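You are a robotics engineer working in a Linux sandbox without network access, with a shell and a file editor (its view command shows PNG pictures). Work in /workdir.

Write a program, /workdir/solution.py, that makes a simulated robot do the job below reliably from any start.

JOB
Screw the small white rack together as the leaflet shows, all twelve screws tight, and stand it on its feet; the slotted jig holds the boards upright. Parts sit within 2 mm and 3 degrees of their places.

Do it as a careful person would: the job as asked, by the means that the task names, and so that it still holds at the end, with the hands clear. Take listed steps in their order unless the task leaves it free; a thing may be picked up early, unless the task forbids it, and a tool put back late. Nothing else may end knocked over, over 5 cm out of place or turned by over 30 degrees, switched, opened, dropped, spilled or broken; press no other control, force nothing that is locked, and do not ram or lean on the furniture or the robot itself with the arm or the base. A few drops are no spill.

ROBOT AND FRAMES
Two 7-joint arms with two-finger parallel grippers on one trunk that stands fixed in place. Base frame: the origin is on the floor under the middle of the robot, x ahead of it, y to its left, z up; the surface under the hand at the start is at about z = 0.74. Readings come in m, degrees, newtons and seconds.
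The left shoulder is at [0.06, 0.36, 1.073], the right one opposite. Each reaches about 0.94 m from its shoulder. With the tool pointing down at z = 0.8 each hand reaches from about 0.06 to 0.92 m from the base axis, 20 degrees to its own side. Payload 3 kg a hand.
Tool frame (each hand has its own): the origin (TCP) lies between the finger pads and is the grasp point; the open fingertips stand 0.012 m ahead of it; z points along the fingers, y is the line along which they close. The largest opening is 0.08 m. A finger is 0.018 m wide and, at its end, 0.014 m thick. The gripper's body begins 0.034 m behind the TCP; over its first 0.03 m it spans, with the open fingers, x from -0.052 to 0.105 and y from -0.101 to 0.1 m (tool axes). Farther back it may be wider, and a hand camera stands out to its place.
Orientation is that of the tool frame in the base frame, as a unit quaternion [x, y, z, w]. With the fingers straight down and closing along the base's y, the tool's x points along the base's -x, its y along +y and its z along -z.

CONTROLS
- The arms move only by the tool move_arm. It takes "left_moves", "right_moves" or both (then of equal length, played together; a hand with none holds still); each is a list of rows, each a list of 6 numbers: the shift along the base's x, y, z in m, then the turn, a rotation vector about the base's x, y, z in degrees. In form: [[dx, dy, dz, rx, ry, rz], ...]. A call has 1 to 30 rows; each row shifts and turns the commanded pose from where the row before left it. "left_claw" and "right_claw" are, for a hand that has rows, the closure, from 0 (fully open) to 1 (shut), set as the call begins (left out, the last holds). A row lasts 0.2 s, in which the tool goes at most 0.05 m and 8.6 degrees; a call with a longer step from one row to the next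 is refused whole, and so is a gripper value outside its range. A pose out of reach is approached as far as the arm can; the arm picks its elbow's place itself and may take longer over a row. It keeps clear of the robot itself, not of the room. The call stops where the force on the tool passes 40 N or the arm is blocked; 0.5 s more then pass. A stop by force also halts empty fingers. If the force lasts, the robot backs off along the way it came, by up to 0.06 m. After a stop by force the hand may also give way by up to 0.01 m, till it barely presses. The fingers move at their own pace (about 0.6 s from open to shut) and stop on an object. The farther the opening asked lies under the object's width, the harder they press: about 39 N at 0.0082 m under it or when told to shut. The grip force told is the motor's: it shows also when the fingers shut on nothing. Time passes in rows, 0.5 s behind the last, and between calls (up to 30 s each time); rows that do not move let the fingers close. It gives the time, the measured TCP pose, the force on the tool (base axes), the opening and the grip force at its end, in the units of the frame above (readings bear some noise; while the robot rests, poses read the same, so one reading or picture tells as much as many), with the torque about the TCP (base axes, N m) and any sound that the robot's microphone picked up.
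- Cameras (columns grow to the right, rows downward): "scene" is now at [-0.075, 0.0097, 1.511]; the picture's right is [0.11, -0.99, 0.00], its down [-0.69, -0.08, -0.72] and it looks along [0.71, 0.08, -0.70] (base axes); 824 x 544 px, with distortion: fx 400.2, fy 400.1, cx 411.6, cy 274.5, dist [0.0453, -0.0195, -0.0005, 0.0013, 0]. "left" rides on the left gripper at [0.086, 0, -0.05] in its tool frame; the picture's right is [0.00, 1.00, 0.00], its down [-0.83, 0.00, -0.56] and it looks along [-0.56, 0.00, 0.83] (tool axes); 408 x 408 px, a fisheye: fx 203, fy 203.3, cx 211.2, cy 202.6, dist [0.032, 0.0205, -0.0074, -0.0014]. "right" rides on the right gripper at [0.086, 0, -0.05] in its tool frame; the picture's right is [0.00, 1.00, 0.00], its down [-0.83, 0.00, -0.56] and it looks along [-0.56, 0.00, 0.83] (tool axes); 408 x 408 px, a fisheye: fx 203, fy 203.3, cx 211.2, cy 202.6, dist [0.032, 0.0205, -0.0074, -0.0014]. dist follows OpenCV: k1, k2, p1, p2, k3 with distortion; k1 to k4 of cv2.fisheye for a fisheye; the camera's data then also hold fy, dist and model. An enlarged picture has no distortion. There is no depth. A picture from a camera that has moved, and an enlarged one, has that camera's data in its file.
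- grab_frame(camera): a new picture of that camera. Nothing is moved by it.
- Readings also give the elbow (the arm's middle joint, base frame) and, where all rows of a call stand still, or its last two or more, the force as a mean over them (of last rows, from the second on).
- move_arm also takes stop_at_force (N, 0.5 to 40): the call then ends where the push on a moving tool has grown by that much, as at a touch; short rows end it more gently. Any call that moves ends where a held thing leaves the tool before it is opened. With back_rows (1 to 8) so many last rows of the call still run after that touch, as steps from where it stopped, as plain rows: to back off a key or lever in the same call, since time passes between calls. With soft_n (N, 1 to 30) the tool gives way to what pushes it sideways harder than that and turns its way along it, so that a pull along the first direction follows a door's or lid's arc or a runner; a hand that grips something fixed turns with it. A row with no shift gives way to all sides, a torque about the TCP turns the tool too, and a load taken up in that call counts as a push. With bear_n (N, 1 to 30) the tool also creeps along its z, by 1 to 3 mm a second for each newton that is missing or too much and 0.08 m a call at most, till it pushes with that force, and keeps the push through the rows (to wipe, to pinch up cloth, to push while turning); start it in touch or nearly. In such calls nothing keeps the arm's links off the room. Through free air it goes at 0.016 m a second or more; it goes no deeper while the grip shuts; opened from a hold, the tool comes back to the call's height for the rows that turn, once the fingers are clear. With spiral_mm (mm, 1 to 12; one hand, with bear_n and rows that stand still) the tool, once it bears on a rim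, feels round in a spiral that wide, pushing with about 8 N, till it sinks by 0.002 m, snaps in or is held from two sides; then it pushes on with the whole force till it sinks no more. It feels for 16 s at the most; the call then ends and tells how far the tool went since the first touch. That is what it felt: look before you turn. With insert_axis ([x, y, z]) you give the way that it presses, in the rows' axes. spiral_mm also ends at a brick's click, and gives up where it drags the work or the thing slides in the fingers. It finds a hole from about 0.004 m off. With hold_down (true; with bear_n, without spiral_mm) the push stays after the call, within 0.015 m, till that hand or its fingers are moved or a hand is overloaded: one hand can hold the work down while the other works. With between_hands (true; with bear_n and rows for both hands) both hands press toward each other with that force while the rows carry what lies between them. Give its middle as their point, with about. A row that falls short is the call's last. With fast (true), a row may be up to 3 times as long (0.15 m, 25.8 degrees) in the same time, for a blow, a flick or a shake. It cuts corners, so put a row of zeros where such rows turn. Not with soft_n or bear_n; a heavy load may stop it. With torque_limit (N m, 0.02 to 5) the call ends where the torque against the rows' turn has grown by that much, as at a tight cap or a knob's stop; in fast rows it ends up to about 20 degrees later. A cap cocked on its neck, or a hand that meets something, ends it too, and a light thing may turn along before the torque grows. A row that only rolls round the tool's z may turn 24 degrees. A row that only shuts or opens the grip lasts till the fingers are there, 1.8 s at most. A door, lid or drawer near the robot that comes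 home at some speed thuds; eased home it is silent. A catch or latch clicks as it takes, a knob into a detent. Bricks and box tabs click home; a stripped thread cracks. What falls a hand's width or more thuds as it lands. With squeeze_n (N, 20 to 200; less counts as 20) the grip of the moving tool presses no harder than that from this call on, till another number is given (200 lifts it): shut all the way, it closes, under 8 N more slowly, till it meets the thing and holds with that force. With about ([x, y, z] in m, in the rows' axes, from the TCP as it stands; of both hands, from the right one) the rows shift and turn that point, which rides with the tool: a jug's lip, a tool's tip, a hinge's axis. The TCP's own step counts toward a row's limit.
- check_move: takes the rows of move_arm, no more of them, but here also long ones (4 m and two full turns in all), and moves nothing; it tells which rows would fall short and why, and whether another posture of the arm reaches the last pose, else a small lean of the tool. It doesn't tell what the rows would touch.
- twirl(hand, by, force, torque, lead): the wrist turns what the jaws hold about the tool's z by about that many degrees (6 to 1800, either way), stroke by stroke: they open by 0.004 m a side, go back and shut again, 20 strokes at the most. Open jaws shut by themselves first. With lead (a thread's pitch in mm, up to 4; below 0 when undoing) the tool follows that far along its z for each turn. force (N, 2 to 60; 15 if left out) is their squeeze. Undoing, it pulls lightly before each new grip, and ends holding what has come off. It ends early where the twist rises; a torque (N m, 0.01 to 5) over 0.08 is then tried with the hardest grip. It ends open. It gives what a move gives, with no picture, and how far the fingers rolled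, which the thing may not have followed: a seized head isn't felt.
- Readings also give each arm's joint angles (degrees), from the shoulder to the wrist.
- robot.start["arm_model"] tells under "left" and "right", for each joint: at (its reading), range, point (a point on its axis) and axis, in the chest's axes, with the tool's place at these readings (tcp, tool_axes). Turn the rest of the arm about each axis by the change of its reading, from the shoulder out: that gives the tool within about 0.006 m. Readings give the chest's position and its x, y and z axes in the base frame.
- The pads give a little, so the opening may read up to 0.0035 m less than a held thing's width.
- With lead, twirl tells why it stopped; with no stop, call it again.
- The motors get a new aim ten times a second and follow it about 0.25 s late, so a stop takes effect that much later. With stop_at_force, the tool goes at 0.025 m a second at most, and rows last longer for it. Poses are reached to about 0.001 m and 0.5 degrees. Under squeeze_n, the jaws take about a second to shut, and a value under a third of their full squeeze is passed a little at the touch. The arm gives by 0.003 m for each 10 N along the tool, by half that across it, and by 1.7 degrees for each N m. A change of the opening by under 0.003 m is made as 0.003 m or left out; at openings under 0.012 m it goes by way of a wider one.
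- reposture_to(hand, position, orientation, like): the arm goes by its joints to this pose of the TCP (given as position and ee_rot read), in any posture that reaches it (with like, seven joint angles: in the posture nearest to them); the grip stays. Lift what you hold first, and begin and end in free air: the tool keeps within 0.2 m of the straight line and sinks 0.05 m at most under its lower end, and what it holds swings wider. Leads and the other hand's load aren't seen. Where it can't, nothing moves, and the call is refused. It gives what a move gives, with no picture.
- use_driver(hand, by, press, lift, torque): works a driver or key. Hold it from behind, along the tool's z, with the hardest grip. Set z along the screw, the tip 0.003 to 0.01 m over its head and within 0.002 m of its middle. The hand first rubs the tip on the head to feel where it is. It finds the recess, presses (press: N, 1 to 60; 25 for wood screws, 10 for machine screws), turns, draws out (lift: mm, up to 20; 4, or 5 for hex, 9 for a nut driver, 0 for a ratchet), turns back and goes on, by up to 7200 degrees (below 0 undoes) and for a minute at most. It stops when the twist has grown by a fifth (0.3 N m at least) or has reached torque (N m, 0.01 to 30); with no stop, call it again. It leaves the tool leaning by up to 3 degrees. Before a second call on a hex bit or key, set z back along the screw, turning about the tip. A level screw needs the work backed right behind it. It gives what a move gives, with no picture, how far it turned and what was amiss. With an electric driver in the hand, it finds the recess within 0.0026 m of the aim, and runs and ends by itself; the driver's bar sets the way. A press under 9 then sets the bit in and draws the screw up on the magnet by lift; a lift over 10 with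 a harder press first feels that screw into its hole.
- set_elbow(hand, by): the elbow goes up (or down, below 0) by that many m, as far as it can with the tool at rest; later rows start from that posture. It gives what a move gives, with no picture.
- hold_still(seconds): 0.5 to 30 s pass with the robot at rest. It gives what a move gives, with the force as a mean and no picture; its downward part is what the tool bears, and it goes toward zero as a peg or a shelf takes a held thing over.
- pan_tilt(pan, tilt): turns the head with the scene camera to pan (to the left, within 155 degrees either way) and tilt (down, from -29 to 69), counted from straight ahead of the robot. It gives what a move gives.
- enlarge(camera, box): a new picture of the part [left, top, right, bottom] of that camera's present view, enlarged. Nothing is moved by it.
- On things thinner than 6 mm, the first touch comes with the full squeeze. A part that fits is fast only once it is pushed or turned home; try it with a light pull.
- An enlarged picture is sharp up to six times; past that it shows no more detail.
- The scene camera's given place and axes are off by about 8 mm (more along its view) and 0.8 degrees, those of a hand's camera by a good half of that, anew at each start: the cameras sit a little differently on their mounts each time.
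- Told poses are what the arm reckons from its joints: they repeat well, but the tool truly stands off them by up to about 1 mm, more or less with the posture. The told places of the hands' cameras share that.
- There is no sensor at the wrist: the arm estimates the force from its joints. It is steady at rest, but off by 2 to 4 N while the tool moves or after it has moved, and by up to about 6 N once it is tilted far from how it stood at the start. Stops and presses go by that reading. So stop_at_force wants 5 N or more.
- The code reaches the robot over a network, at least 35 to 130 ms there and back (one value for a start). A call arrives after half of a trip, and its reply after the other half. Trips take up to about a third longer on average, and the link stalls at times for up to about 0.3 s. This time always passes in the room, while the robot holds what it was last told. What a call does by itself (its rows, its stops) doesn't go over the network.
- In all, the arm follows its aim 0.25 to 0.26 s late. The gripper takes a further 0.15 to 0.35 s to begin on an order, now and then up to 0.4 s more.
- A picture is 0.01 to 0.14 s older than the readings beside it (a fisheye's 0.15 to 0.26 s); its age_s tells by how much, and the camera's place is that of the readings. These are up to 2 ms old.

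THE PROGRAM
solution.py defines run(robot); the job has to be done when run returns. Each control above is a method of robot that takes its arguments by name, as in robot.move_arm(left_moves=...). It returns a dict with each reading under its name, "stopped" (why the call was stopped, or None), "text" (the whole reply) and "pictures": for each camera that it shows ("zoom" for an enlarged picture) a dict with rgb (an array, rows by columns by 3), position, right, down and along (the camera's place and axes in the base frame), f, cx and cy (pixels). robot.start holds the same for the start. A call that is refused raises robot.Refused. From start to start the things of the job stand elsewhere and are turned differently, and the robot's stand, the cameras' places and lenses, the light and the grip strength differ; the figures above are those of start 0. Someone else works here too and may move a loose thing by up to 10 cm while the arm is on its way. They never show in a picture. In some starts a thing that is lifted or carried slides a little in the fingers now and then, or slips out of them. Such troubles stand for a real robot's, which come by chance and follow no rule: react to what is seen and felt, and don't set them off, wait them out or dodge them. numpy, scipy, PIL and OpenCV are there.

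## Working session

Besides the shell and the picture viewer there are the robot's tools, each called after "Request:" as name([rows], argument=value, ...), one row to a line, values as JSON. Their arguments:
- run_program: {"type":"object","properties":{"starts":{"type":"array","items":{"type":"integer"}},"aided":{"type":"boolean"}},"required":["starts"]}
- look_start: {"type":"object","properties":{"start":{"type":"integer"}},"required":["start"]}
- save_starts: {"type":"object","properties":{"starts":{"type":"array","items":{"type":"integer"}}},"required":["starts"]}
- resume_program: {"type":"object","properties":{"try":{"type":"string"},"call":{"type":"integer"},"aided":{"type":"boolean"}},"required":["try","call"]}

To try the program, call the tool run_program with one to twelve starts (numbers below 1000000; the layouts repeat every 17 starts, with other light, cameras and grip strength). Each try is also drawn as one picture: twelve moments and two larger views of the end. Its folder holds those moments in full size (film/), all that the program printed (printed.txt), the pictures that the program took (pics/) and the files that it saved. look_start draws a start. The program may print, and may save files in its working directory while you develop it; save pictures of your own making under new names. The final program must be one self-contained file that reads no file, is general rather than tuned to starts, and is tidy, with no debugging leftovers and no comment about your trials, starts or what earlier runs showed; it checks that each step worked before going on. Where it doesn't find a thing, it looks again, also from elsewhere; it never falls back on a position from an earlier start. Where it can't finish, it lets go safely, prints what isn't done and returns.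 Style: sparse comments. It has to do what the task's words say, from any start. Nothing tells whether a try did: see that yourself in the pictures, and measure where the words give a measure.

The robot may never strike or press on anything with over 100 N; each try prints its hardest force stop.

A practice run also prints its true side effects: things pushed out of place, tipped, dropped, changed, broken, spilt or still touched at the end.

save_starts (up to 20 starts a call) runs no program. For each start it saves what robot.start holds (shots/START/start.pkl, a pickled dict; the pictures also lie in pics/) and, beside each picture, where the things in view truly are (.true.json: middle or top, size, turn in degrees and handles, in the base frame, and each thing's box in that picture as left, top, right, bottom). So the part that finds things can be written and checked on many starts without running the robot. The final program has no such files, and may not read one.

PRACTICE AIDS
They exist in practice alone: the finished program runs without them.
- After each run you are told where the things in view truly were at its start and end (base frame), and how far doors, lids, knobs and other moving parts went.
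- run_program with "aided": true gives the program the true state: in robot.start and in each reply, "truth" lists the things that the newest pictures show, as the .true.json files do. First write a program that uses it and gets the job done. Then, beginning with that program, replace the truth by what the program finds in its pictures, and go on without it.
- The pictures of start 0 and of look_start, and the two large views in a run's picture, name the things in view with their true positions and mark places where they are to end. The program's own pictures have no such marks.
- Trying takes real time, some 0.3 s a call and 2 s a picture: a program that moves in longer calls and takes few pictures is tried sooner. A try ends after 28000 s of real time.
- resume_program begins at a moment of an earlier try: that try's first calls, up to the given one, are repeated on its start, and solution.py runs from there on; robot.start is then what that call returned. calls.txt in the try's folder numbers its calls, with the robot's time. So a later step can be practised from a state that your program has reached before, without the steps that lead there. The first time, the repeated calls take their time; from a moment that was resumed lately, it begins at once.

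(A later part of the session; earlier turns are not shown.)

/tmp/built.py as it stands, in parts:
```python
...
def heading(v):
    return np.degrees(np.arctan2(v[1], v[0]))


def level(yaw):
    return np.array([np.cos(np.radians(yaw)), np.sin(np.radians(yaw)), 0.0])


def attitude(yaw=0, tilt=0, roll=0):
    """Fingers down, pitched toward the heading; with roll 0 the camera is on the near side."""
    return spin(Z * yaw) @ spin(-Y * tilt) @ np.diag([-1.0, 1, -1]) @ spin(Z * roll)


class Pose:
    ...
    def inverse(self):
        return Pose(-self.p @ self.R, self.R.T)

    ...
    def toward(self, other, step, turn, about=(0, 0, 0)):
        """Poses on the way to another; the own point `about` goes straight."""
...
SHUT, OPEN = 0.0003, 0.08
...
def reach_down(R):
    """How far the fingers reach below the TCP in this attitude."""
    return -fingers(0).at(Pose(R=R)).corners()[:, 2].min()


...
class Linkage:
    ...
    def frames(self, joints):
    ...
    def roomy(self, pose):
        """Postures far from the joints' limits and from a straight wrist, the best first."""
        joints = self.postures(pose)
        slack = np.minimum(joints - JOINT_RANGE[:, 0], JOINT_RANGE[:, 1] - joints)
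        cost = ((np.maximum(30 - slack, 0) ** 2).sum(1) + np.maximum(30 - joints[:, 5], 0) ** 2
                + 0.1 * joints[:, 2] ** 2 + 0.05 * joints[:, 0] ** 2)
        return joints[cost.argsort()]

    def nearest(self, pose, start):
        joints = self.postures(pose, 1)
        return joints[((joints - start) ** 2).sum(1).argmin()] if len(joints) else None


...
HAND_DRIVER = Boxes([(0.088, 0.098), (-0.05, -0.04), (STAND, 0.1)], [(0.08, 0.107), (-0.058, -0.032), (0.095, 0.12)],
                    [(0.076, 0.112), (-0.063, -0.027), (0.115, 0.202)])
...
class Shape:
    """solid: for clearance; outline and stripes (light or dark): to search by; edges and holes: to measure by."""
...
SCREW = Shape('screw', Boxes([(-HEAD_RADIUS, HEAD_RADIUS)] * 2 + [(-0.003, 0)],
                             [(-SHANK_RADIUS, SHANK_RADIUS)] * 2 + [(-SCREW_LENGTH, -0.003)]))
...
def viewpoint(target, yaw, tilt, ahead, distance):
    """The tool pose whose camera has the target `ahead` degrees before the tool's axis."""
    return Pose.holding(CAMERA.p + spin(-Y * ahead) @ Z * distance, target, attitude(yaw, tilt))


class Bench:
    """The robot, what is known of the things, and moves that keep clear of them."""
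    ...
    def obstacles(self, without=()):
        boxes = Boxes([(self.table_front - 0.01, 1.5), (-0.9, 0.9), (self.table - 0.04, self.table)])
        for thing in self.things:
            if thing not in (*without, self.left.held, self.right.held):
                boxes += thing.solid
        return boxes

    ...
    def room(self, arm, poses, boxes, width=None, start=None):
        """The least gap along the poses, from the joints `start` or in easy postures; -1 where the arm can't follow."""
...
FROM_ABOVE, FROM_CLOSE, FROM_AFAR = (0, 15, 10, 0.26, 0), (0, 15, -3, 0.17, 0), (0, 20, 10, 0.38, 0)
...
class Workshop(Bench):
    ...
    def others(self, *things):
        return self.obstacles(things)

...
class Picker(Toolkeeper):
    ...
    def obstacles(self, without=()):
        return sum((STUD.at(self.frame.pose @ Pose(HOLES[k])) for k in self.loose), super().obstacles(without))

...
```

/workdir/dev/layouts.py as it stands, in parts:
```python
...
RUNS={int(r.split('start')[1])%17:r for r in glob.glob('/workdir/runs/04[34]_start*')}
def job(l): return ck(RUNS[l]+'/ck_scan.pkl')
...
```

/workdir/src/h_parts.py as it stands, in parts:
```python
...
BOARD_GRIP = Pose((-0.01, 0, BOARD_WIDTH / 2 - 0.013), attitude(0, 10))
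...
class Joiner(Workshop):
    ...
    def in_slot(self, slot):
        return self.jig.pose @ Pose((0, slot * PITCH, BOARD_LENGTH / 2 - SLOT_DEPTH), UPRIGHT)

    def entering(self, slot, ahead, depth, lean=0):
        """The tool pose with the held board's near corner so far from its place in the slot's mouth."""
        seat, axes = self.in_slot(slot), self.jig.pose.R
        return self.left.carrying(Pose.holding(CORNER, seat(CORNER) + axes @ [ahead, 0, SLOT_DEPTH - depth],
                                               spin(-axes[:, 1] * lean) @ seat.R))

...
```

```bash
cd /workdir && cat src/i_screws.py
```

```text
# ---------------------------------------------------------------- handling screws

HEAD = np.array([0, 0, -0.0006])
PROUD = SCREW_LENGTH - THICK
CARRY_TILT, HOVER, APEX, FAIR = 25, 0.03, 0.053, 8
LANES = [(x, y, BLOCK) for ys in ((0.012, -0.05), (-0.019, -0.078)) for x in (-0.079, -0.122, -0.036) for y in ys]
LANDINGS = [(0, 0.008, 0.008), (1, 0.021, 0.008), (3, 0.006, 0.006), (3, 0.024, 0.006)]
STUD = Boxes([(-0.005, 0.005), (-0.005, 0.005), (0, PROUD)])
RACK_SPACE = Boxes([(-0.075, 0.07), (-0.16, 0.19), (-JIG_HEIGHT, 0.16)])


def tiles(arm, pose, half, size=0.19):
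    """Close pictures that cover a rectangle."""
    xs, ys = (np.linspace(-h, h, 1 + int(np.ceil(2 * h / size))) for h in half)
    return [arm.look(pose(rectangle(x, y)[:, 0]), 6) for x in zip(xs, xs[1:]) for y in zip(ys, ys[1:])]


def stands(screw):
    return screw.R[2, 2] > 0.9


def lying(head, yaw):
    return Pose(head, spin(Z * yaw) @ spin(-Y * 90))


def rolled(screw, degrees):
    """A lying screw rolls like a cone, round a point beyond its tip."""
    return screw.turned(spin(Z * degrees), screw(-Z * APEX))


def pinches(screw, holder, direct, boxes, limit):
    """Tool poses that take a screw, as (cost, pose, opening), the best first.

    The fingertips stand on a floor, and the pads swing a lying screw into line as they shut.
    A direct pinch is one by the head, with the tip pointing away from the camera."""
    way = heading(-screw.R[:, 2])
    if stands(screw):
        return [(abs(yaw) / 90, Pose.holding(Z * 0.005, screw(HEAD), attitude(yaw, tilt)), 0.015)
                for yaw in sorted(range(-90, 91, 15), key=abs) for tilt in (20, 15)]
    spine = screw(np.linspace(HEAD, TIP, 31))
    radii = np.interp(np.arange(31), [0, 3], [HEAD_RADIUS, SHANK_RADIUS])
    found = []
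    for yaw, tilt in itertools.product(way + np.arange(-12, 13, 6) if direct else holder.yaw + np.arange(0, 360, 7.5),
                                       (0, 5, -6, 8, 12, -12, 15)):
        R, slope, skew = attitude(yaw, tilt), np.sin(np.radians(tilt)), abs(wrap(yaw - way, 180))
        slant = min(skew / (12 if direct else 35), 1.8) ** 2 + (tilt / 14) ** 2
        if slant > limit or HAND.at(Pose.holding(Z * 0.008, spine[12], R)).gap(boxes) < -0.016:
            continue
        along, y, _ = (spine @ attitude(yaw)).T
        for k, offset in itertools.product([0] if direct else [0, 10, 17, 23], (0, -0.003, 0.003, -0.0055, 0.0055, -0.0075, 0.0075)):
            x = along - along[k] + offset
            between = np.nonzero(abs(x) < 0.0105 + radii)[0]
            for floor in holder.p[2] + np.array([0, PLATE, BLOCK]):
                bites = spine[:, 2] - floor - 0.009 * abs(slope) + np.clip(x, -0.009, 0.009) * slope
                if not (0.002 if direct else 0.0005) < bites[k] < 0.012:
                    continue
                low, high = (y - radii)[between].min(), (y + radii)[between].max()
                cost = (slant + (offset / 0.004) ** 2 + 2.5 * (k > 0)
                        + 3 * (abs(x[[0, -1]]).max() < 0.012) + max(0, 2 - bites[k] / 0.001)
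                        + skew / 45 * np.clip(1 - bites[between[[0, -1]]].min() / 0.0007, 0, 3))
                pad = np.array([offset, y[k] - (low + high) / 2, FINGERTIP - bites[k]])
                found.append((cost, Pose.holding(pad, spine[k], R), max(high - low + 0.005, 0.013)))
    return sorted(found, key=lambda pinch: pinch[0])


class Picker(Toolkeeper):
    """Finds the screws and picks them up."""

    def __init__(self, robot):
        super().__init__(robot)
        self.used, self.scans, self.counted, self.failures, self.raked = 0, 0, False, [], []

    @property
    def screws(self):
        return [thing for thing in self.things if thing.shape is SCREW]

    def obstacles(self, without=()):
        return sum((STUD.at(self.frame.pose @ Pose(HOLES[k])) for k in self.loose), super().obstacles(without))

    def floor_at(self, point):
        floor = self.table
        for thing in (self.holder, self.jig):
            boxes = thing.shape.solid
            under = (abs(thing.pose.local(point) - boxes.c) < boxes.h)[:, :2].all(1)
            floor = np.max(thing.pose.p[2] + (boxes.c + boxes.h)[under, 2], initial=floor)
        return floor

    def rest(self, pose, within=0.003):
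        """A lying screw's pose with its ends put on the floor under them, where they nearly are."""
        ends = [end + Z * (gap if abs(gap := self.floor_at(end) + height - end[2]) < within else 0)
                for end, height in ((pose.p, HEAD_RADIUS), (pose(TIP), SHANK_RADIUS))]
        return screw_at(*ends)

    def failed_at(self, pose):
        return sum(np.linalg.norm(tool(Z * FINGERTIP) - pose(TIP / 3)) < 0.018 for tool in self.failures)

    def count_screws(self, views, areas):
        holder, cover = self.holder.pose, self.others(*self.screws).grown([0.0012, 0.0012, -0.001])
        found = [Pose(head) for head in holder(HOLDER.holes) + Z * (PLATE + SCREW_LENGTH - BLOCK)
                 if head_shows(views, head, cover) > 0.75]
        fits = [fit_screw(views, pose, cover) for area in areas for pose, _ in lying_screws(views, *area, cover)]
        for pose, score in sorted(fits, key=lambda fit: 0.05 * self.failed_at(fit[0]) - fit[1]):
            lowest = min(end[2] - self.floor_at(end) for end in (pose.p, pose(TIP)))
            if score > 0.68 and -0.003 < lowest < 0.007 and all(overlap(pose, other) < 0.5 for other in found):
                found.append(self.rest(pose))
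        return [Thing(SCREW, pose) for pose in found[:2 * len(HOLES) - self.used]]

    def scan_holder(self):
        """Find the holder and the screws that are not in the rack yet, each time from somewhat other places."""
        arm, holder, views = self.right, self.holder, []
        shift, self.scans = (0, 0.03, -0.03)[self.scans % 3], self.scans + 1
        for ahead, sideways in ((-0.03, 0.15), (0.04, 0.03), (-0.03, -0.15)):
            if self.take_stance(arm, holder.pose([ahead + shift, sideways - shift, 0]), (0, 15, -1, 0.31, 0)):
                views += tiles(arm, holder.pose @ Pose(-X * 0.025), (0.19, 0.18))
        if not self.fit(holder, views, reach=0.008):
            self.sight(arm, holder, FROM_ABOVE)
            raise Trouble('the screw holder is not where it was')
        self.hand_driver.pose, self.driver.pose = holder.pose, holder.pose @ Pose(DRIVER_HOLE)
        areas = [(holder.pose.p + Z * height, half)
                 for height, half in ((0, (0.24, 0.24)), (PLATE, (0.15, 0.1)), (BLOCK, (0.15, 0.1)))]
        screws = self.count_screws(views, areas)
        if len(screws) < max(len(self.screws), 1):
            middle = self.work_place.at_height(self.table) + X * 0.1
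            for ahead, sideways in itertools.product((-0.1, 0.12), (-0.15, 0.12)):
                if self.take_stance(arm, middle([ahead, sideways + shift, 0]), (0, 15, -1, 0.42, 0)):
                    views += tiles(arm, middle + [ahead, sideways, 0], (0.15, 0.18))
            screws = self.count_screws(views, areas + [(middle.p, (0.22, 0.3)), (self.jig.pose.p, (0.07, 0.14))])
        self.things = [thing for thing in self.things if thing.shape is not SCREW] + screws
        self.note('screws', len(screws), [(*holder.pose.local(s.pose.p).round(3), round(heading(-s.pose.R[:, 2]))) for s in screws])
        self.counted = True

    def update_screws(self):
        """After a mishap, put down what the fingers still hold and count the screws anew."""
        arm = self.right
        if arm.held is self.driver:
            self.return_driver()
        if not self.counted:
            arm.held = None
            if arm.aim.p[2] < self.table + 0.06:
                arm.back_off(Z * 0.03, step=0.012)
            if SHUT < arm.width < 0.04 and arm.reading('finger_force') > 5:
                self.lay_out(attitude(0, -25), 0.016)
        if not self.counted or not self.screws:
            self.scan_holder()

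    def plan_pinch(self, screw, direct, more=Boxes(), limit=40):
        """The cheapest pinch, where a tight place and each like pinch that has failed add to the cost; or None."""
        arm, walls = self.right, self.others(*self.screws) + more
        close = walls.near(screw.pose.p, 0.2)
        neighbours = sum((thing.solid for thing in self.screws if thing is not screw), Boxes())
        best, limit = None, min(limit, 3.5) if direct else limit
        for cost, pose, opening in pinches(screw.pose, self.holder.pose, direct, close, limit):
            if cost >= limit:
                break
            gap = fingers(opening).at(pose + Z * 0.003).gap(close)
            if gap < 0.0003 or (gap := min(gap, HAND.at(pose).gap(close) - 0.0015)) < 0.0003:
                continue
            jaws = Boxes([(-0.009, 0.009), (-opening / 2 - 0.015, opening / 2 + 0.015), (0, FINGERTIP)]).at(pose)
            cost += max(0, 0.002 - gap) / 0.0007 + 4 * np.clip(1 - jaws.gap(neighbours) / 0.0015, 0, 2)
            cost += sum(1 + 5 * (distance < 0.004 and angle < 10) for distance, angle in map(pose.apart, self.failures)
                        if distance < 0.03)
            column = [pose.back(HOVER) + Z * z for z in np.arange(0, 0.2, 0.015)]
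            if (cost < limit and sum((arm.hand(above, opening, False) for above in column), Boxes()).gap(walls) > 0.003
                    and self.room(arm, [pose + Z * 0.003, *column[::5]], walls, opening) > 0):
                best, limit = (cost, pose, opening), cost
        return best

    def spot(self, screw, half):
        """Measure a screw from where the hand is, searching so far around."""
        arm, pose, upright = self.right, screw.pose, stands(screw.pose)
        view = arm.look(screw.corners(half * np.array([1, 1, 0.7])))
        cover = self.others(screw).grown([0.001, 0.001, -0.0005]) + arm.hand(view.tool)
        floor = np.r_[pose.p[:2], self.floor_at(pose(TIP / 3))]
        guesses = [(pose, 0.7)] + [(self.rest(other), 0) for other, _ in lying_screws([view], floor, half, cover) if not upright]
        fits = [fit_screw([view], guess, cover, freedom(guess, (X, Y), [] if upright else [Z]), unseen=unseen)
                for guess, unseen in guesses]
        fits = [fit for fit in fits if all(overlap(fit[0], other.pose) < 0.5 for other in self.screws if other is not screw)]
        found, score = max(fits, key=lambda fit: fit[1] - 5 * fit[0].apart(pose)[0], default=(pose, 0))
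        self.note('spot', round(score, 2), (found.p - pose.p) * 1e3, round(heading(-found.R[:, 2]) - heading(-pose.R[:, 2])))
        if score < 0.5:
            raise Trouble('the screw is not where it was')
        screw.pose = found

    def pinch(self, screw, pose, opening):
        """Take the screw and lift it."""
        arm, before, upright = self.right, screw.pose, stands(screw.pose)
        self.counted = False
        self.failures.append(pose)
        self.note('pinch', (pose.local(before([[0, 0, 0], TIP])) * 1e3).round().tolist(), round(heading(-pose.R[:, 0])))
        up = Z if upright else -pose.R[:, 2]
        self.travel(arm, pose + up * HOVER, width=opening, margin=0.003, rest=2)
        self.spot(screw, 0.012)
        fitted = screw.pose
        if max(np.linalg.norm(fitted(end) - before(end)) for end in (HEAD, TIP / 2)) > 0.004:
            self.settled()
            raise Trouble('the screw has rolled')
        pose = pose + (fitted.p - before.p) * [1, 1, 0]
        arm.move(pose + up * 0.006, step=0.012, rest=2)
        arm.settle(pose + up * 0.006, Z * FINGERTIP, 1)
        arm.move(arm.aim - up * (0.006 if upright else 0.011), step=0.003, feel=True, stop_at_force=6)
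        self.note('down', (arm.told.p - pose.p) * 1e3)
        arm.move(width=0, squeeze_n=20, feel=True)
        tool = arm.told
        arm.back_off(up * (HOVER + 0.012 * upright), step=0.012)
        self.note('width', arm.width)
        if arm.width < SHUT:
            raise Trouble('the fingers missed the screw')
        depths = np.linspace(0, SCREW_LENGTH, 31)
        spine = tool.local(fitted(-Z * depths[:, None]))
        if arm.width > 0.012:
            k, way = 15, heading(-fitted.R[:, 2])
        else:
            k = 0 if arm.width > 0.0045 else abs(spine[:, 0]).argmin()
            way = heading(tool.R[:, 0] * np.sign(spine[-1, 0] - spine[0, 0]))
        held = tool(spine[k] * [1, 0, 1])
        screw.pose = Pose.flat(*held, heading(-tool.R[:, 0])) if upright else lying(held - level(way) * depths[k], way)
        arm.hold(screw, tool)

    def settled(self):
        """The last pinch has done no harm, and all screws are accounted for."""
        self.failures.pop()
        self.counted = True

    def let_go_of_screw(self, width):
        self.right.release(width)
        self.right.back_off(Z * 0.03, step=0.012)

    def lay_out(self, R, drop=0.0):
        """Put the pinched screw on a free lane of the block; R is the attitude that points it away from the robot."""
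        arm, holder, boxes = self.right, self.holder.pose, self.obstacles()
        screw, head, width = arm.held, arm.grip.p if arm.held else Z * FINGERTIP, arm.width + 0.009
        others = sum((thing.solid for thing in self.screws if thing is not screw), Boxes())
        for turn, lane in itertools.product((0, 180), LANES):
            place = lying(holder(lane) + Z * HEAD_RADIUS, holder.yaw + turn)
            turned = spin(Z * (holder.yaw + turn)) @ R
            pose = Pose.holding(head, place.p, turned).at_height(self.table + BLOCK + reach_down(turned))
            if (SCREW.solid.at(place).gap(others) > 0.008 and fingers(width).at(pose).gap(others) > 0.001
                    and self.room(arm, [pose + Z * z for z in (0.01, 0.03)], boxes, width) > 0.002):
                break
        else:
            raise Trouble('there is no room for the screw on the holder')
        self.travel(arm, pose + Z * (0.025 + drop), margin=0.005)
        arm.move(pose + Z * max(drop, 0.005), step=0.012)
        if not drop:
            arm.move(pose - Z * 0.004, step=0.003, feel=True, stop_at_force=6)
        self.let_go_of_screw(width)
        return self.rest(place)

    def put_aside(self, screw):
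        """Lay the pinched screw where it can be pinched directly."""
        screw.pose = self.lay_out(lying(0 * X, 0).R @ self.right.grip.R.T)
        self.spot(screw, 0.03)
        self.note('laid')
        self.settled()

    def strokes(self, screw):
        """Ways to roll a screw or shove its head with the driver's bit, as (cost, the driver's path, the screw's pose then)."""
        walls, start = self.others(self.driver, *self.screws), screw.pose
        neighbours = sum((thing.solid for thing in self.screws if thing is not screw), Boxes())
        gear = DRIVER.solid + self.right.hand(DRIVER_GRIP, 0.042, load=False)
        leeway = min(0.003, SCREW.solid.at(start + Z * 0.005).gap(walls) - 1e-4)
        for sign, (cost, depth, landing) in itertools.product((1, -1), LANDINGS):
            path, height = [], start(-Z * depth)[2] - 0.0022
            for angle, behind in [(0, landing)] + [(angle, 0.0046) for angle in range(6, 80, 6)]:
                end = rolled(start, sign * angle)
                bit = rolled(end, -sign * np.degrees(behind / (APEX - depth)))(-Z * depth)
                height = height if angle else max(height, self.floor_at(bit) + 0.0008)
                path.append(Pose.flat(*bit[:2], height, self.holder.pose.yaw))
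                if (gear.at(path[-1] + Z * 0.003).gap(walls) < 0 or SCREW.solid.at(end + Z * 0.005).gap(walls) < leeway
                        or self.right.links.easy(path[-1] @ DRIVER_GRIP) is None
                        or not angle and (DRIVER.solid.at(path[0]).gap(neighbours) < -0.001 or height > bit[2])):
                    break
                cost += 0.05 + 1.5 * (angle > 0 and SCREW.solid.at(end).gap(neighbours) < 0.001)
                if angle and angle % 12 == 0:
                    yield cost, list(path), self.rest(end, 0.1)
        for turn, aside in itertools.product((-15, 15), (0, 0.001)):
            way = level(heading(-start.R[:, 2]) + turn)
            first = start.p + start.R[:, 2] * 0.007 + np.cross(Z, way) * aside * np.sign(turn) - Z * 0.0025
            path = [Pose.flat(*(first + way * far), self.holder.pose.yaw) for far in np.arange(0, 0.045, 0.004)]
            if all(gear.at(pose + Z * 0.003).gap(walls) > -0.0005 for pose in path):
                yield 14 + 500 * aside, path, self.rest(start + way * 0.025, 0.1)

    def plan_stroke(self, screw):
        """The stroke after which a screw is easiest to pinch, if that beats pinching it now."""
        plan = self.plan_pinch(screw, False)
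        start, best, limit = screw.pose, None, plan[0] - 1 if plan else 60
        for cost, path, end in sorted(self.strokes(screw), key=lambda stroke: stroke[0]):
            screw.pose = end
            cost += 4 * sum(path[0].apart(done)[0] < 0.004 for done in self.raked)
            plan = self.plan_pinch(screw, False, limit=min(limit - cost, 20))
            cost += plan[0] if plan else 40 - len(path)
            if cost < limit:
                best, limit = (cost, path, end), cost
        screw.pose = start
        return best

    def rake(self, screws):
        """Roll screws out of corners with the driver's bit; tells whether any could be."""
        arm, paths = self.right, []
        for screw in screws:
            if not stands(screw.pose) and (stroke := self.plan_stroke(screw)):
                self.note('stroke', round(stroke[0], 1), len(stroke[1]), self.holder.pose.local(screw.pose.p).round(3))
                paths.append(stroke[1])
                screw.pose, self.counted = stroke[2], False
        if not paths:
            return False
        self.raked += [path[0] for path in paths]
        self.persist(self.take_driver)
        try:
            for path in paths:
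                path = [arm.carrying(pose) for pose in path]
                self.travel(arm, path[0] + Z * 0.03, margin=0.003)
                arm.move(path[0] + Z * 0.008, step=0.012, rest=2)
                arm.settle(path[0] + Z * 0.008, arm.grip.p, 1)
                slip = arm.aim.p - path[0].p - Z * 0.008
                if not arm.move(arm.aim - Z * 0.008, step=0.003, feel=True, stop_at_force=6):
                    self.note('raked', arm.move(*(Pose(pose.p + slip, arm.aim.R) for pose in path[1:]), step=0.002, feel=True, stop_at_force=8))
                arm.back_off(Z * 0.03, step=0.012)
        finally:
            self.persist(self.return_driver)
        return True

    def cheapest(self, screws, direct, limit):
        """The screw that is easiest to pinch, with the tool's pose and the opening; or None."""
        best = None
        for screw in sorted(screws, key=lambda screw: -screw.pose.p[2]):
            if limit > 0.5 and (plan := self.plan_pinch(screw, direct, limit=limit)):
                best, limit = (screw, *plan[1:]), plan[0]
        if best:
            self.note('cost', direct, round(limit, 1), self.holder.pose.local(best[0].pose.p).round(3))
        return best

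    def free_up(self, screws, insist=True):
        """Move one of the screws, or one in their way, to a lane, or else roll them; tells whether anything was done."""
        near = [other for other in self.screws if other in screws or other.pose.p[2] < self.table + BLOCK
                and any(other.solid.gap(screw.solid) < 0.02 for screw in screws)]
        plan = self.cheapest(screws, False, FAIR / 2) or self.cheapest(near, False, FAIR)
        if insist and not plan:
            if len(self.raked) < 24 and self.rake(screws):
                return True
            plan = self.cheapest(screws, False, 25)
        if plan:
            self.pinch(*plan)
            self.put_aside(plan[0])
        return bool(plan)

    def gather_screws(self):
        """Take away the screws that the rack would keep the hand from."""
        rack = RACK_SPACE.at(self.work_place) + JIG.solid.at(self.jig_home or self.jig.pose)
        for _ in range(16):
            self.update_screws()
            awkward = [screw for screw in self.screws if self.holder.pose.local(screw.pose(TIP / 2))[1] > -0.02
                       and self.failed_at(screw.pose) < 5 and not self.plan_pinch(screw, True, rack)]
            if not self.free_up(awkward, self.jig_home is not None):
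                break
        self.park(self.right)

    def pivot(self):
        """Swing the pinched screw upright by drawing it over an edge of the holder's block."""
        arm, holder, head = self.right, self.holder.pose, self.right.grip.p
        for x, y, turn in ((-0.1375, 0, 0), (-0.1375, -0.045, 0), (-0.1375, 0.045, 0), (-0.0925, -0.09, 90)):
            edge, yaw = holder([x, y, BLOCK]), holder.yaw + turn
            path = [Pose.holding(head, edge - level(yaw) * back + Z * up, attitude(yaw, tilt)) for back, up, tilt in (
                (0.032, 0.008, -33), (0.022, 0.01, -33), (0.014, 0.017, -33), (0.002, 0.021, -33), (0.002, 0.021, CARRY_TILT))]
            if all(arm.links.easy(pose) is not None and arm.hand(pose, load=False).gap(self.obstacles()) > 0.002 for pose in path):
                break
        else:
            raise Trouble('no edge of the holder is free')
        self.travel(arm, path[0] + Z * 0.025, margin=0.004)
        arm.raise_elbow()
        arm.move(path[0], step=0.012)
        arm.move(*path[1:], step=0.004, turn=6, about=head)
        arm.move(arm.aim + Z * 0.025 - level(yaw) * 0.004, step=0.012)
        arm.grip = Pose(head, attitude(0, CARRY_TILT).T)
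        self.note('pivoted', arm.joints)

    def take_screw(self):
        """Bring a screw upright into the right hand."""
        for _ in range(8):
            self.update_screws()
            if plan := self.cheapest(self.screws, True, 3.5):
                screw, upright = plan[0], stands(plan[0].pose)
                laid_out = screw.pose.p[2] > self.table + BLOCK
                self.pinch(*plan)
                if (0.005 if laid_out else 0.0063) < self.right.width < 0.0085:
                    if not upright:
                        self.pivot()
                    return screw
                if upright:
                    raise Trouble('the screw is not held by its head')
                self.put_aside(screw)
            elif not self.free_up(self.screws):
                self.counted = False
                break
        raise Trouble('no screw is within reach')


# ---------------------------------------------------------------- setting screws

class Fitter(Picker):
    """Stands the screws in their holes."""

    def __init__(self, robot):
        super().__init__(robot)
        self.frame_moved = False

    def watch(self, point):
        """Put the left camera where it sees the point from the side."""
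        arm = self.left
        for yaw, tilt, distance in itertools.product((-80, -65), (35, 25, 45), (0.34, 0.42)):
            pose = viewpoint(point, yaw, tilt, 70 - tilt, distance)
            if self.room(arm, [pose], self.obstacles() + self.right.body(), OPEN) > 0.02:
                if arm.aim.apart(pose)[0] > 0.005:
                    self.travel(arm, pose, OPEN, 0.015, rest=2)
                return
        raise Trouble('the left camera cannot get a side view')

    def views_of_hole(self, hole, points):
        """Pictures from both hands, shifted so that they show the hole at its place, and their shifts."""
        views, shifts = [arm.look(points) for arm in (self.right, self.left)], []
        for view in views:
            pixel = find_hole(view, Pose(hole), COUNTERSINK, 0.008)
            if pixel is None:
                self.frame_moved = True
                raise Trouble('the hole is not where it was')
            ray = view.rays(pixel)
            shifts.append(np.cross(ray, np.cross(hole - view.pose.p, ray)))
            view.pose = view.pose + shifts[-1]
        self.note('shifts', np.ravel(shifts) * 1e3)
        return views, shifts

    def straighten(self, R, hole):
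        """The attitude that holds the screw as upright as there is room for, and how deep it can then go."""
        arm, boxes = self.right, self.obstacles()
        lean = spin_of(spin_between(R @ arm.grip.R[:, 2], Z))
        for left, depth in ((0, 0.013), (0, 0.01), (4, 0.009), (8, 0.008)):
            turned = spin(lean * max(0, 1 - left / (np.linalg.norm(lean) + 1e-9))) @ R
            pose = Pose.holding(arm.grip(TIP), hole - Z * depth, turned)
            if arm.hand(pose, 0.016, False).gap(boxes) > 0.001 and arm.links.easy(pose, 1) is not None:
                return turned, depth
        raise Trouble('the screw does not hang upright')

    def set_screw(self, index):
        """Stand a screw in a hole of the frame."""
        if self.frame_moved:
            self.update_screws()
            self.park(self.right)
            self.sight(self.left, self.frame, FROM_ABOVE, FLAT)
            self.frame_moved = False
        arm, hole = self.right, self.frame.pose(HOLES[index])
        self.watch(self.frame.pose(HOLES[index] * X))
        screw = self.take_screw()
        self.watch(self.frame.pose(HOLES[index] * X))
        self.travel(arm, self.upright_over(hole, SCREW_LENGTH + 0.02, 0.033), margin=0.005)
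        arm.move(arm.aim - Z * 0.012, step=0.008, rest=2)
        for _ in range(3):
            views, shifts = self.views_of_hole(hole, np.vstack([screw.corners(0.005), hole - Z * 0.008]))
            tool = views[0].tool + shifts[0]
            pose, score = fit_screw(views, tool @ arm.grip, arm.hand(tool, load=False),
                                    reaches=(0.005, 0.0025, 0.0012, 0.0008), unseen=0.7)
            self.note('in hand', round(score, 2), (pose.p - (tool @ arm.grip).p) * 1e3, spin_of(pose.R @ (tool @ arm.grip).R.T))
            if score < 0.55:
                raise Trouble('the screw is not in the fingers')
            arm.grip = tool.inverse() @ pose
            tip = arm.grip(TIP)
            R, deepest = self.straighten(tool.R, hole)
            arm.settle(Pose.holding(tip, hole - shifts[0] + Z * 0.003, R), tip)
            arm.move(arm.aim - Z * (0.003 + deepest), step=0.003, feel=True, stop_at_force=7)
            depth = hole[2] - shifts[0][2] - arm.told(tip)[2]
            self.note('in', depth * 1e3, deepest)
            if depth > 0.65 * deepest:
                break
            arm.back_off(Z * (depth + 0.008), step=0.005, rest=2)
        else:
            raise Trouble('the screw does not go into its hole')
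        self.let_go_of_screw(0.016)
        self.things.remove(screw)
        self.loose.append(index)
        self.used += 1
        self.settled()
```

```bash
cd /workdir && cat dev/layouts.py; cat /tmp/t2.py; cat dev/ed.py; cat dev/b.sh; ls dev
```

```text
exec(open('/workdir/dev/off.py').read())
RUNS={int(r.split('start')[1])%17:r for r in glob.glob('/workdir/runs/04[34]_start*')}
def job(l): return ck(RUNS[l]+'/ck_scan.pkl')
def sketch(j,label,marks={}):
    S=1100; im=np.full((330,380,3),255,np.uint8); P=lambda p:(int(190-p[1]*S),int(140-p[0]*S))
    for c,h in zip(HOLDER.solid.c,HOLDER.solid.h): cv2.rectangle(im,P(c-h),P(c+h),(160,160,160),1)
    for s in j.screws:
        a,b=j.holder.pose.local(s.pose([HEAD,TIP])); col=marks.get(s,((0,0,0),''))
        cv2.line(im,P(a),P(b),col[0],3); cv2.circle(im,P(a),4,col[0],-1)
        cv2.putText(im,col[1],(P(a)[0]+5,P(a)[1]-4),0,0.38,(255,0,0),1)
    cv2.putText(im,label,(150,20),0,0.6,(0,0,255),2); return im
exec(open('/workdir/dev/layouts.py').read())
Bench.note=lambda *a:None
for l in map(int,sys.argv[1:]):
    j=job(l); j.hand_driver.shape=Shape('hand driver',HAND_DRIVER); j.raked=[]
    j.jig.pose=j.work_place; j.frames[0].pose=j.frames[1].pose+Z*0.014; out=[]; t0=time.time()
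    def rearr(s,pose,op):
        out.append(f'{j.plan_pinch(s,False)[0]:.0f}/{abs(wrap(heading(pose.R[:,0])-heading(s.pose.R[:,2]),180)):.0f}'); j.things.remove(s)
    def rake(screws):
        n=0
        for s in screws:
            if not stands(s.pose) and (st:=j.plan_stroke(s)):
                s.pose=st[2]; j.raked.append(st[1][0]); out.append(f'R{st[0]:.0f}'); n+=1
        out.append('|'); return n>0
    j.pinch,j.rake,j.put_aside=rearr,rake,lambda s:None
    while j.screws:
        if p:=j.cheapest(j.screws,True,3.5): j.things.remove(p[0]); out.append('D')
        elif not j.free_up(j.screws): break
    print(l,round(time.time()-t0),' '.join(out),'LEFT',[(j.holder.pose.local(s.pose([HEAD,TIP]))*1e3).round().tolist() for s in j.screws],j.holder.pose.p[0].round(2),flush=True)
import glob
def F(f): return glob.glob(f'/workdir/src/{f}*.py')[0]
def sub(f,a,b):
    f=F(f); s=open(f).read(); assert s.count(a)==1,(f,a[:60],s.count(a)); open(f,'w').write(s.replace(a,b))
def between(f,a,z,b):
    f=F(f); s=open(f).read(); assert s.count(a)==1,(f,a,s.count(a)); i=s.index(a); j=s.index(z,i+1) if z else len(s); open(f,'w').write(s[:i]+b+s[j:])
#!/bin/bash
# b.sh [checkpoint.pkl] <<< code : all src + dev helpers + CK + stdin -> solution.py
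cd /workdir; { cat src/[a-y]_*.py dev/rec.py; if [ -n "$1" ]; then python -c "import base64,zlib,sys;print('CK=zlib.decompress(base64.b64decode(%r))'%base64.b64encode(zlib.compress(open('$1','rb').read())).decode())"; fi; cat -; } > solution.py; python -m py_compile solution.py
b.sh
bench0.py
e.sh
ed.py
full.sh
kin0.py
layouts.py
lib0.py
mont.py
more0.py
off.py
old_i.py
r.sh
rec.py
show.py
view0.py
x.sh
```

```bash
cd /workdir && cat dev/off.py dev/rec.py | head -150; ls runs | tail -20; ls runs/049_start54 | head -30; nproc
```

```text
import sys,glob,json,pickle,time,os
src=''.join(open(f).read() for f in sorted(glob.glob('/workdir/src/[a-y]_*.py')))
open('/tmp/built.py','w').write(src); exec(compile(src,'/tmp/built.py','exec'))
np.set_printoptions(precision=4,suppress=True,linewidth=170)
def pic(f):
    z=json.load(open(f[:-4]+'.json')); z['rgb']=cv2.imread(f)[:,:,::-1].copy(); return z
def load(f,mount=None): return View(pic(f),mount)
def bgr(log,gain=1): return np.clip((np.exp(log)-12)*gain,0,255).astype(np.uint8)[:,:,::-1].copy()
def tile(ims,cols,out='/tmp/a.png',sc=1):
    ims=[cv2.cvtColor(i,cv2.COLOR_GRAY2BGR) if i.ndim==2 else i for i in ims]
    if sc!=1: ims=[cv2.resize(i,None,fx=sc,fy=sc,interpolation=cv2.INTER_AREA if sc<1 else cv2.INTER_CUBIC) for i in ims]
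    H=max(i.shape[0] for i in ims); W=max(i.shape[1] for i in ims); M=np.zeros((-(-len(ims)//cols)*H,cols*W,3),np.uint8)
    for k,i in enumerate(ims): M[k//cols*H:k//cols*H+i.shape[0],k%cols*W:k%cols*W+i.shape[1]]=i
    cv2.imwrite(out,M)
def truth(layout):
    T={}
    for c in('scene','left','right'):
        for t in json.load(open(f'/workdir/shots/{layout}/pics/000_{c}.true.json'))['things']: T[(t['name'],tuple(t['centre']))]=t
    return list(T.values())
def draw(im,v,segs,col=(0,255,0)):
    for s in segs:
        a,b=v.project(np.array(s[:2]))*8
        if max(abs(a).max(),abs(b).max())<1e6: cv2.line(im,tuple(int(x) for x in a),tuple(int(x) for x in b),col,1,cv2.LINE_AA,3)
    return im
exec(open('/workdir/dev/rec.py').read())
class _Dummy:
    start={}; Refused=Exception
def ck(f): return restore(_Dummy(),open(f,'rb').read())
def runviews(run):
    """[(log entry, View)] of a run folder"""
    L=pickle.load(open(f'{run}/log.pkl','rb')); fs=sorted(glob.glob(f'{run}/pics/*zoom.png'),key=lambda f:int(os.path.basename(f).split('_')[0]))
    fs=fs[-len(L):] if len(fs)>len(L) else fs; out=[]
    for l,f in zip(L,fs):
        if l['cam']=='scene': v=load(f); v.pose=v.pose@Pose(**l['mount'])
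        else: v=load(f,Pose(**l['mount']))
        l['file']=f; out.append((l,v))
    return out

import pickle,time,io,sys,types,base64,zlib,traceback
np.set_printoptions(precision=4,suppress=True,linewidth=170)
class Recorder:
    """dev only: keeps pictures, with tags, and truth"""
    def __init__(s,robot,n=0): s.r=robot; s.start=robot.start; s.Refused=robot.Refused; s.log=[]; s.tag=''; s.truth=[]; s.n=n; s.job=None
    def __getattr__(s,name):
        def f(**k):
            s.n+=1
            r=getattr(s.r,name)(**k)
            if 'truth' in r: s.truth=r['truth']
            s.last=r
            if name=='enlarge' and s.job is not None:
                j=s.job; s.log.append(dict(tag=s.tag,cam=k['camera'],n=s.n,truth=r.get('truth'),t=j.state['t'],
                    mount=(j.scene_fix if k['camera']=='scene' else getattr(j,k['camera']).mount).__dict__,
                    things=[(t.shape.name,t.pose.p,t.pose.R) for t in j.things],width={a.side:a.width for a in(j.left,j.right)}))
            return r
        return f
def _named():
    d={k:v for k,v in globals().items() if isinstance(v,(type,Shape)) and not k.startswith('_') and (isinstance(v,Shape) or v.__module__==Pose.__module__)}
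    d.update({'FRAMES0':FRAMES[0],'FRAMES1':FRAMES[1]}); return d
class _P(pickle.Pickler):
    def persistent_id(s,o):
        if isinstance(o,Recorder): return 'rec'
        return s.ids.get(id(o))
def checkpoint(job,name):
    f=io.BytesIO(); p=_P(f,2); p.ids={id(v):k for k,v in _named().items()}
    state,lens=job.state,job.lens
    job.state={k:v for k,v in state.items() if k!='pictures'}
    job.lens={c:{k:(v.shape if k=='rgb' else v) for k,v in l.items()} for c,l in lens.items()}
    p.dump((job.robot.n,job)); job.state,job.lens=state,lens
    open(f'ck_{name}.pkl','wb').write(f.getvalue()); job.note('CK',name); savelog(job)
def savelog(job): pickle.dump(job.robot.log,open('log.pkl','wb'))
def restore(robot,data):
    rec=Recorder(robot); d=_named()
    class U(pickle.Unpickler):
        def persistent_load(s,k): return rec if k=='rec' else d[k]
    rec.n,job=U(io.BytesIO(data)).load(); rec.job=job
    for l in job.lens.values(): l['rgb']=np.zeros(l['rgb'],np.uint8)
    return job
def fresh(robot,cls):
    rec=Recorder(robot); rec.job=cls(rec); return rec.job
def tru(job,word):
    for t in job.robot.truth:
        if word in t['name'] and 'size' in t: print('   T',t['name'],t['centre'],t['yaw'],t['tilt'])
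def guarded(job,f):
    try: f()
    except Exception: traceback.print_exc(limit=-4,file=sys.stdout)
    savelog(job)
def trn(job,word,near,r=0.03):
    for t in job.robot.truth:
        if word in t['name'] and 'size' in t and np.linalg.norm(np.array(t['centre'])-near)<r: print('   T',t['name'],t['centre'],'tilt',t['tilt'])
def _note(self,*words):
    with open('notes.txt','a') as f: print(f'{self.state["t"]:6.1f} #{self.robot.n}',*words,file=f)
Bench.note=_note
044_start47
044_start48
044_start49
044_start50
045_start45
046_start20
047_start20
048_start20
049_start51
049_start52
049_start53
049_start54
049_start56
049_start57
049_start58
049_start61
049_start62
049_start64
049_start66
049_start67
calls.txt
ck_1.pkl
ck_10.pkl
ck_11.pkl
ck_12.pkl
ck_13.pkl
ck_14.pkl
ck_2.pkl
ck_3.pkl
ck_4.pkl
ck_5.pkl
ck_6.pkl
ck_7.pkl
ck_8.pkl
ck_9.pkl
film
film.png
log.pkl
notes.txt
pics
printed.txt
solution.py
2
```

```bash
cd /workdir && cat > /tmp/c1.py <<'EOF'
exec(open('/workdir/dev/layouts.py').read())
Bench.note=lambda *a:None
for l in sorted(RUNS):
    j=job(l); j.hand_driver.shape=Shape('hand driver',HAND_DRIVER)
    j.things=[t for t in j.things if t.shape is not SCREW]
    j.frames[0].pose=j.frames[1].pose+Z*0.014
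    arm,jig=j.left,j.jig; goal=j.work_place; out=[]
    for k,(tilt, back, yaw) in enumerate(((15, 0.01, 0), (22, 0.01, 0), (30, 0.01, 0), (30, 0.025, -15), (38, 0.035, -20))):
        R = attitude(yaw, tilt)
        grip = Pose((-back, 0, reach_down(R)), R)
        poses = [jig.pose @ grip + Z * 0.025, jig.pose @ grip, *(jig.pose @ grip).toward(goal @ grip, 0.03, 5)]
        out.append(round(j.room(arm, poses, j.others(jig), OPEN)*1e3))
    home=jig.pose
    # stance
    def stance(arm,target,st):
        yaw, tilt, ahead, distance, sideways = st
        bearing = heading(target - arm.links.shoulder) / 2
        for more in (0, 8, 16):
            pose = viewpoint(target, bearing + yaw, tilt + more, ahead, distance) + level(bearing + 90) * sideways
            if j.room(arm, [pose], j.obstacles() , OPEN) > 0.02: return more
    s0=stance(arm,home.p,FROM_ABOVE)
    jig.pose=goal
    s1=stance(arm,goal.p,FROM_ABOVE); s2=stance(j.right,goal.p,FROM_ABOVE)
    ent=[]
    for b,slot in zip(j.boards,(-1,0,1)):
        arm.held=b; arm.grip=BOARD_GRIP.inverse()
        poses=[j.entering(slot,*p) for p in ((0.006,-0.02,8),(0.006,-0.005,8),(0.006,0.007,8),(-0.002,0.007,0),(0,0.038,0))]
        arm.held=None
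        ent.append(round(j.room(arm,poses,j.others(jig,b),0.014)*1e3))
        b.pose=j.in_slot(slot)
    print(l,home.p.round(3),round(home.yaw,1),'goal',goal.p.round(3),'drag',out,'stance',s0,s1,s2,'enter',ent,flush=True)
EOF
python /tmp/c1.py
```

```text
0 [0.808 0.104 0.78 ] 5.0 goal [0.616 0.097 0.78 ] drag [40, 40, -1000, 40, -1000] stance 0 0 0 enter [-1000, -1000, -1000]
1 [0.788 0.014 0.78 ] -1.0 goal [ 0.618 -0.003  0.78 ] drag [40, 40, 40, 40, 30] stance 0 0 0 enter [-1000, -1000, -1000]
2 [0.852 0.104 0.78 ] 3.0 goal [0.666 0.095 0.78 ] drag [40, 40, 40, 40, 30] stance 0 0 0 enter [-1000, -1000, -1000]
3 [ 0.796 -0.036  0.78 ] -1.0 goal [ 0.616 -0.052  0.78 ] drag [40, 40, 40, 40, 30] stance 0 0 0 enter [-1000, -1000, -1000]
4 [0.842 0.026 0.78 ] 1.0 goal [0.666 0.001 0.78 ] drag [-1000, 40, 38, 40, 30] stance 0 0 0 enter [-1000, -1000, -1000]
5 [0.85  0.044 0.78 ] 5.0 goal [0.666 0.05  0.78 ] drag [-1000, 40, 40, 40, 30] stance 0 0 0 enter [-1000, -1000, -1000]
6 [0.85  0.052 0.78 ] 5.0 goal [0.666 0.051 0.78 ] drag [40, 40, 40, 40, 30] stance 0 0 0 enter [-1000, -1000, -1000]
7 [0.89  0.004 0.781] 1.0 goal [0.716 0.001 0.781] drag [-1000, -1000, -1000, -1000, 30] stance 8 0 0 enter [-1000, -1000, -1000]
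8 [0.802 0.008 0.78 ] 3.0 goal [ 0.616 -0.011  0.78 ] drag [40, 40, 39, 40, 30] stance 0 0 0 enter [-1000, -1000, -1000]
9 [0.858 0.062 0.78 ] -5.0 goal [0.666 0.05  0.78 ] drag [40, 40, 39, 40, 30] stance 0 0 0 enter [-1000, -1000, -1000]
10 [ 0.8   -0.026  0.779] -5.0 goal [0.616 0.004 0.779] drag [40, 40, 40, 40, 30] stance 0 0 0 enter [-1000, -1000, -1000]
11 [ 0.856 -0.002  0.78 ] -3.0 goal [ 0.668 -0.003  0.78 ] drag [-1000, -1000, 40, 40, 30] stance 8 0 0 enter [-1000, -1000, -1000]
12 [ 0.794 -0.004  0.78 ] -3.0 goal [ 0.616 -0.006  0.78 ] drag [40, 40, 39, 40, 30] stance 0 0 0 enter [-1000, -1000, -1000]
13 [0.848 0.024 0.78 ] 1.0 goal [0.666 0.001 0.78 ] drag [-1000, 40, 38, 40, 30] stance 0 0 0 enter [-1000, -1000, -1000]
14 [0.788 0.046 0.78 ] 3.0 goal [0.616 0.044 0.78 ] drag [40, 40, 40, 40, 30] stance 0 0 0 enter [-1000, -1000, -1000]
15 [ 0.8  -0.03  0.78] 3.0 goal [ 0.618 -0.009  0.78 ] drag [40, 40, 40, 40, 30] stance 0 0 0 enter [-1000, -1000, -1000]
16 [ 0.782 -0.05   0.78 ] -3.0 goal [ 0.616 -0.047  0.78 ] drag [40, 40, 39, 40, 30] stance 0 0 0 enter [-1000, -1000, -1000]
```

```bash
cd /workdir && cat > /tmp/c2.py <<'EOF'
exec(open('/workdir/dev/layouts.py').read())
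Bench.note=lambda *a:None
for l in (0,1,2,3,4,7,14):
    j=job(l); j.hand_driver.shape=Shape('hand driver',HAND_DRIVER)
    j.things=[t for t in j.things if t.shape is not SCREW]
    j.frames[0].pose=j.frames[1].pose+Z*0.014
    arm,jig=j.left,j.jig; goal=j.work_place
    jig.pose=goal
    for b,slot in zip(j.boards,(-1,0,1)):
        arm.held=b; arm.grip=BOARD_GRIP.inverse()
        poses=[j.entering(slot,*p) for p in ((0.006,-0.02,8),(0.006,-0.005,8),(0.006,0.007,8),(-0.002,0.007,0),(0,0.038,0))]
        arm.held=None
        q=arm.links.roomy(poses[0])
        if not len(q): print(l,slot,'NONE'); continue
        q=q[0]; r=j.room(arm,poses,j.others(jig,b),0.014,start=q); last=q
        for p in poses: last=arm.links.nearest(p,last)
        print(l,slot,round(r*1e3),q.round(),last.round())
        b.pose=j.in_slot(slot)
EOF
python /tmp/c2.py; grep -n "STEP 6" -A25 runs/049_start54/notes.txt | cut -c1-200 | head -60
```

```text
0 -1 52 [  31.   31.   16.  128. -134.   78.  -22.] [  33.   37.   13.  123. -133.   70.  -21.]
0 0 18 [  31.   23.    7.  139. -141.   76.  -13.] [  31.   30.    5.  134. -142.   69.  -12.]
0 1 18 [  35.   19.   -8.  148. -152.   75.   -4.] [  34.   26.   -8.  143. -152.   68.   -2.]
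1 -1 52 [  38.   39.   17.  112. -128.   78.  -30.] [  38.   45.   16.  108. -126.   70.  -30.]
1 0 18 [  31.   31.   16.  127. -134.   78.  -22.] [  33.   37.   12.  122. -133.   70.  -21.]
1 1 18 [  31.   24.    7.  139. -141.   76.  -13.] [  31.   30.    5.  134. -142.   69.  -12.]
2 -1 52 [  31.   34.   12.  120. -136.   73.  -23.] [  31.   40.   11.  115. -135.   65.  -23.]
2 0 18 [  33.   27.    1.  131. -144.   71.  -13.] [  33.   34.   -0.  126. -143.   63.  -12.]
2 1 18 [  37.   24.  -13.  139. -154.   70.   -3.] [  36.   31.  -13.  134. -154.   63.   -1.]
3 -1 52 [  42.   44.   17.  103. -125.   77.  -34.] [  42.   49.   14.   99. -122.   70.  -34.]
3 0 18 [  34.   35.   18.  121. -131.   78.  -26.] [  33.   41.   17.  116. -130.   71.  -26.]
3 1 18 [  32.   27.   10.  134. -137.   76.  -17.] [  33.   33.    8.  129. -137.   69.  -16.]
4 -1 52 [  36.   42.   14.  106. -130.   73.  -31.] [  38.   48.   12.  101. -127.   65.  -31.]
4 0 18 [  32.   34.   10.  121. -136.   72.  -22.] [  32.   40.    9.  116. -136.   65.  -22.]
4 1 18 [  35.   27.   -1.  132. -144.   70.  -12.] [  34.   34.   -2.  126. -144.   63.  -11.]
7 -1 52 [  32.   47.   16.   97. -134.   69.  -34.] [  30.   53.   17.   92. -132.   63.  -36.]
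7 0 18 [  35.   38.    4.  112. -137.   66.  -22.] [  35.   44.    2.  106. -136.   58.  -22.]
7 1 18 [  35.   31.   -5.  123. -146.   65.  -12.] [  35.   38.   -6.  117. -145.   57.  -11.]
14 -1 52 [  35.   35.   16.  120. -130.   78.  -26.] [  34.   41.   16.  115. -129.   71.  -26.]
14 0 18 [  34.   27.    9.  133. -136.   76.  -17.] [  34.   33.    7.  128. -136.   69.  -16.]
14 1 18 [  31.   21.    2.  144. -146.   76.   -9.] [  30.   28.    1.  139. -147.   69.   -8.]
159: 652.2 #437 STEP 6 stand the boards in the jig cpu 146 wall 00:00:33
160- 656.2 #440 edges board 126 0.93 [0.7168 0.3044 0.7957] [ 0.   0.  -0.4]
161- 657.9 #442 edges board 99 0.73 [0.7174 0.3046 0.7957] [ 0.    0.   -0.36]
162- 669.1 #450 edges jig 158 0.78 [ 0.6188 -0.0534  0.7802] [0.   0.   1.06]
163- 669.1 #452 edges board 138 0.91 [ 0.6214 -0.154   0.8724] [ 126.8     0.84 -126.67]
164- 674.0 #457 left [ 0.0005  0.0003 -0.0013]
165- 683.0 #463 edges board 121 0.89 [0.7171 0.3541 0.7957] [ 0.    0.   -0.42]
166- 684.8 #465 edges board 114 0.84 [0.7175 0.3544 0.7957] [ 0.    0.   -0.43]
167- 696.4 #473 edges jig 111 0.66 [ 0.6186 -0.0531  0.7802] [0.   0.   0.94]
168- 696.4 #475 edges board 138 0.93 [ 0.6205 -0.0533  0.8722] [ 126.68    1.23 -126.85]
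169- 700.1 #479 left [ 0.0002 -0.0007 -0.0016]
170- 708.4 #485 edges board 127 0.93 [0.7175 0.4042 0.7957] [ 0.    0.   -0.43]
171- 710.1 #487 edges board 110 0.81 [0.7181 0.4045 0.7957] [ 0.    0.   -0.38]
172- 721.4 #495 edges jig 58 0.82 [ 0.6186 -0.0528  0.7802] [0.   0.   1.02]
173- 721.4 #497 edges board 143 0.95 [0.6174 0.047  0.8725] [ 126.46    0.78 -126.94]
174- 725.1 #501 left [ 0.0013 -0.0007 -0.0015]
175- 727.2 #503 CK 7
176- 727.2 #503 STEP 7 lay the first frame on them cpu 148 wall 00:02:10
177- 733.8 #509 edges boards 255 0.79 [ 0.6193 -0.0526  0.9182] [ 0.    0.   90.85]
178- 733.8 #509 holes boards 14 1.0 [ 0.6193 -0.0527  0.9182] [ 0.    0.   90.85]
179- 733.8 #509 holes at [ 0.3007  0.119   0.0038 -0.0858  0.3938  0.8075  0.0666  0.5242 -0.1695  0.1566 -0.3375 -0.1484]
180- 739.6 #513 aim (np.float64(1.0), 10) [-1.2396 -0.6492  0.    ] 0.2762153546446058
181- 741.0 #514 elbow [  12.4   42.5   30.8   79.8  -14.7   70.8 -135.9] [  19.8   40.1   20.4   80.1   -7.1   69.8 -139.9] [  35.4714   38.1455   -0.6838   80.3007    6.655    69.8288 -147.    ] [-0.
182- 747.8 #519 holes first frame 14 1.0 [0.6973 0.197  0.7862] [-0.08 -0.15 -0.25]
183- 751.8 #523 holes first frame 12 1.0 [0.6964 0.1969 0.7864] [ 0.06 -0.08 -0.28]
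184- 757.4 #528 elbow [ 41.3  44.2 -28.2  98.9  14.3  44.6  99.2] [ 38.2  43.2 -24.7  99.   10.6  44.3 101.4] [ 19.4675  39.7254  -3.7351  99.3646 -10.4859  44.2099 114.    ] [ 1.2441  0.9482 -0.3936]
```

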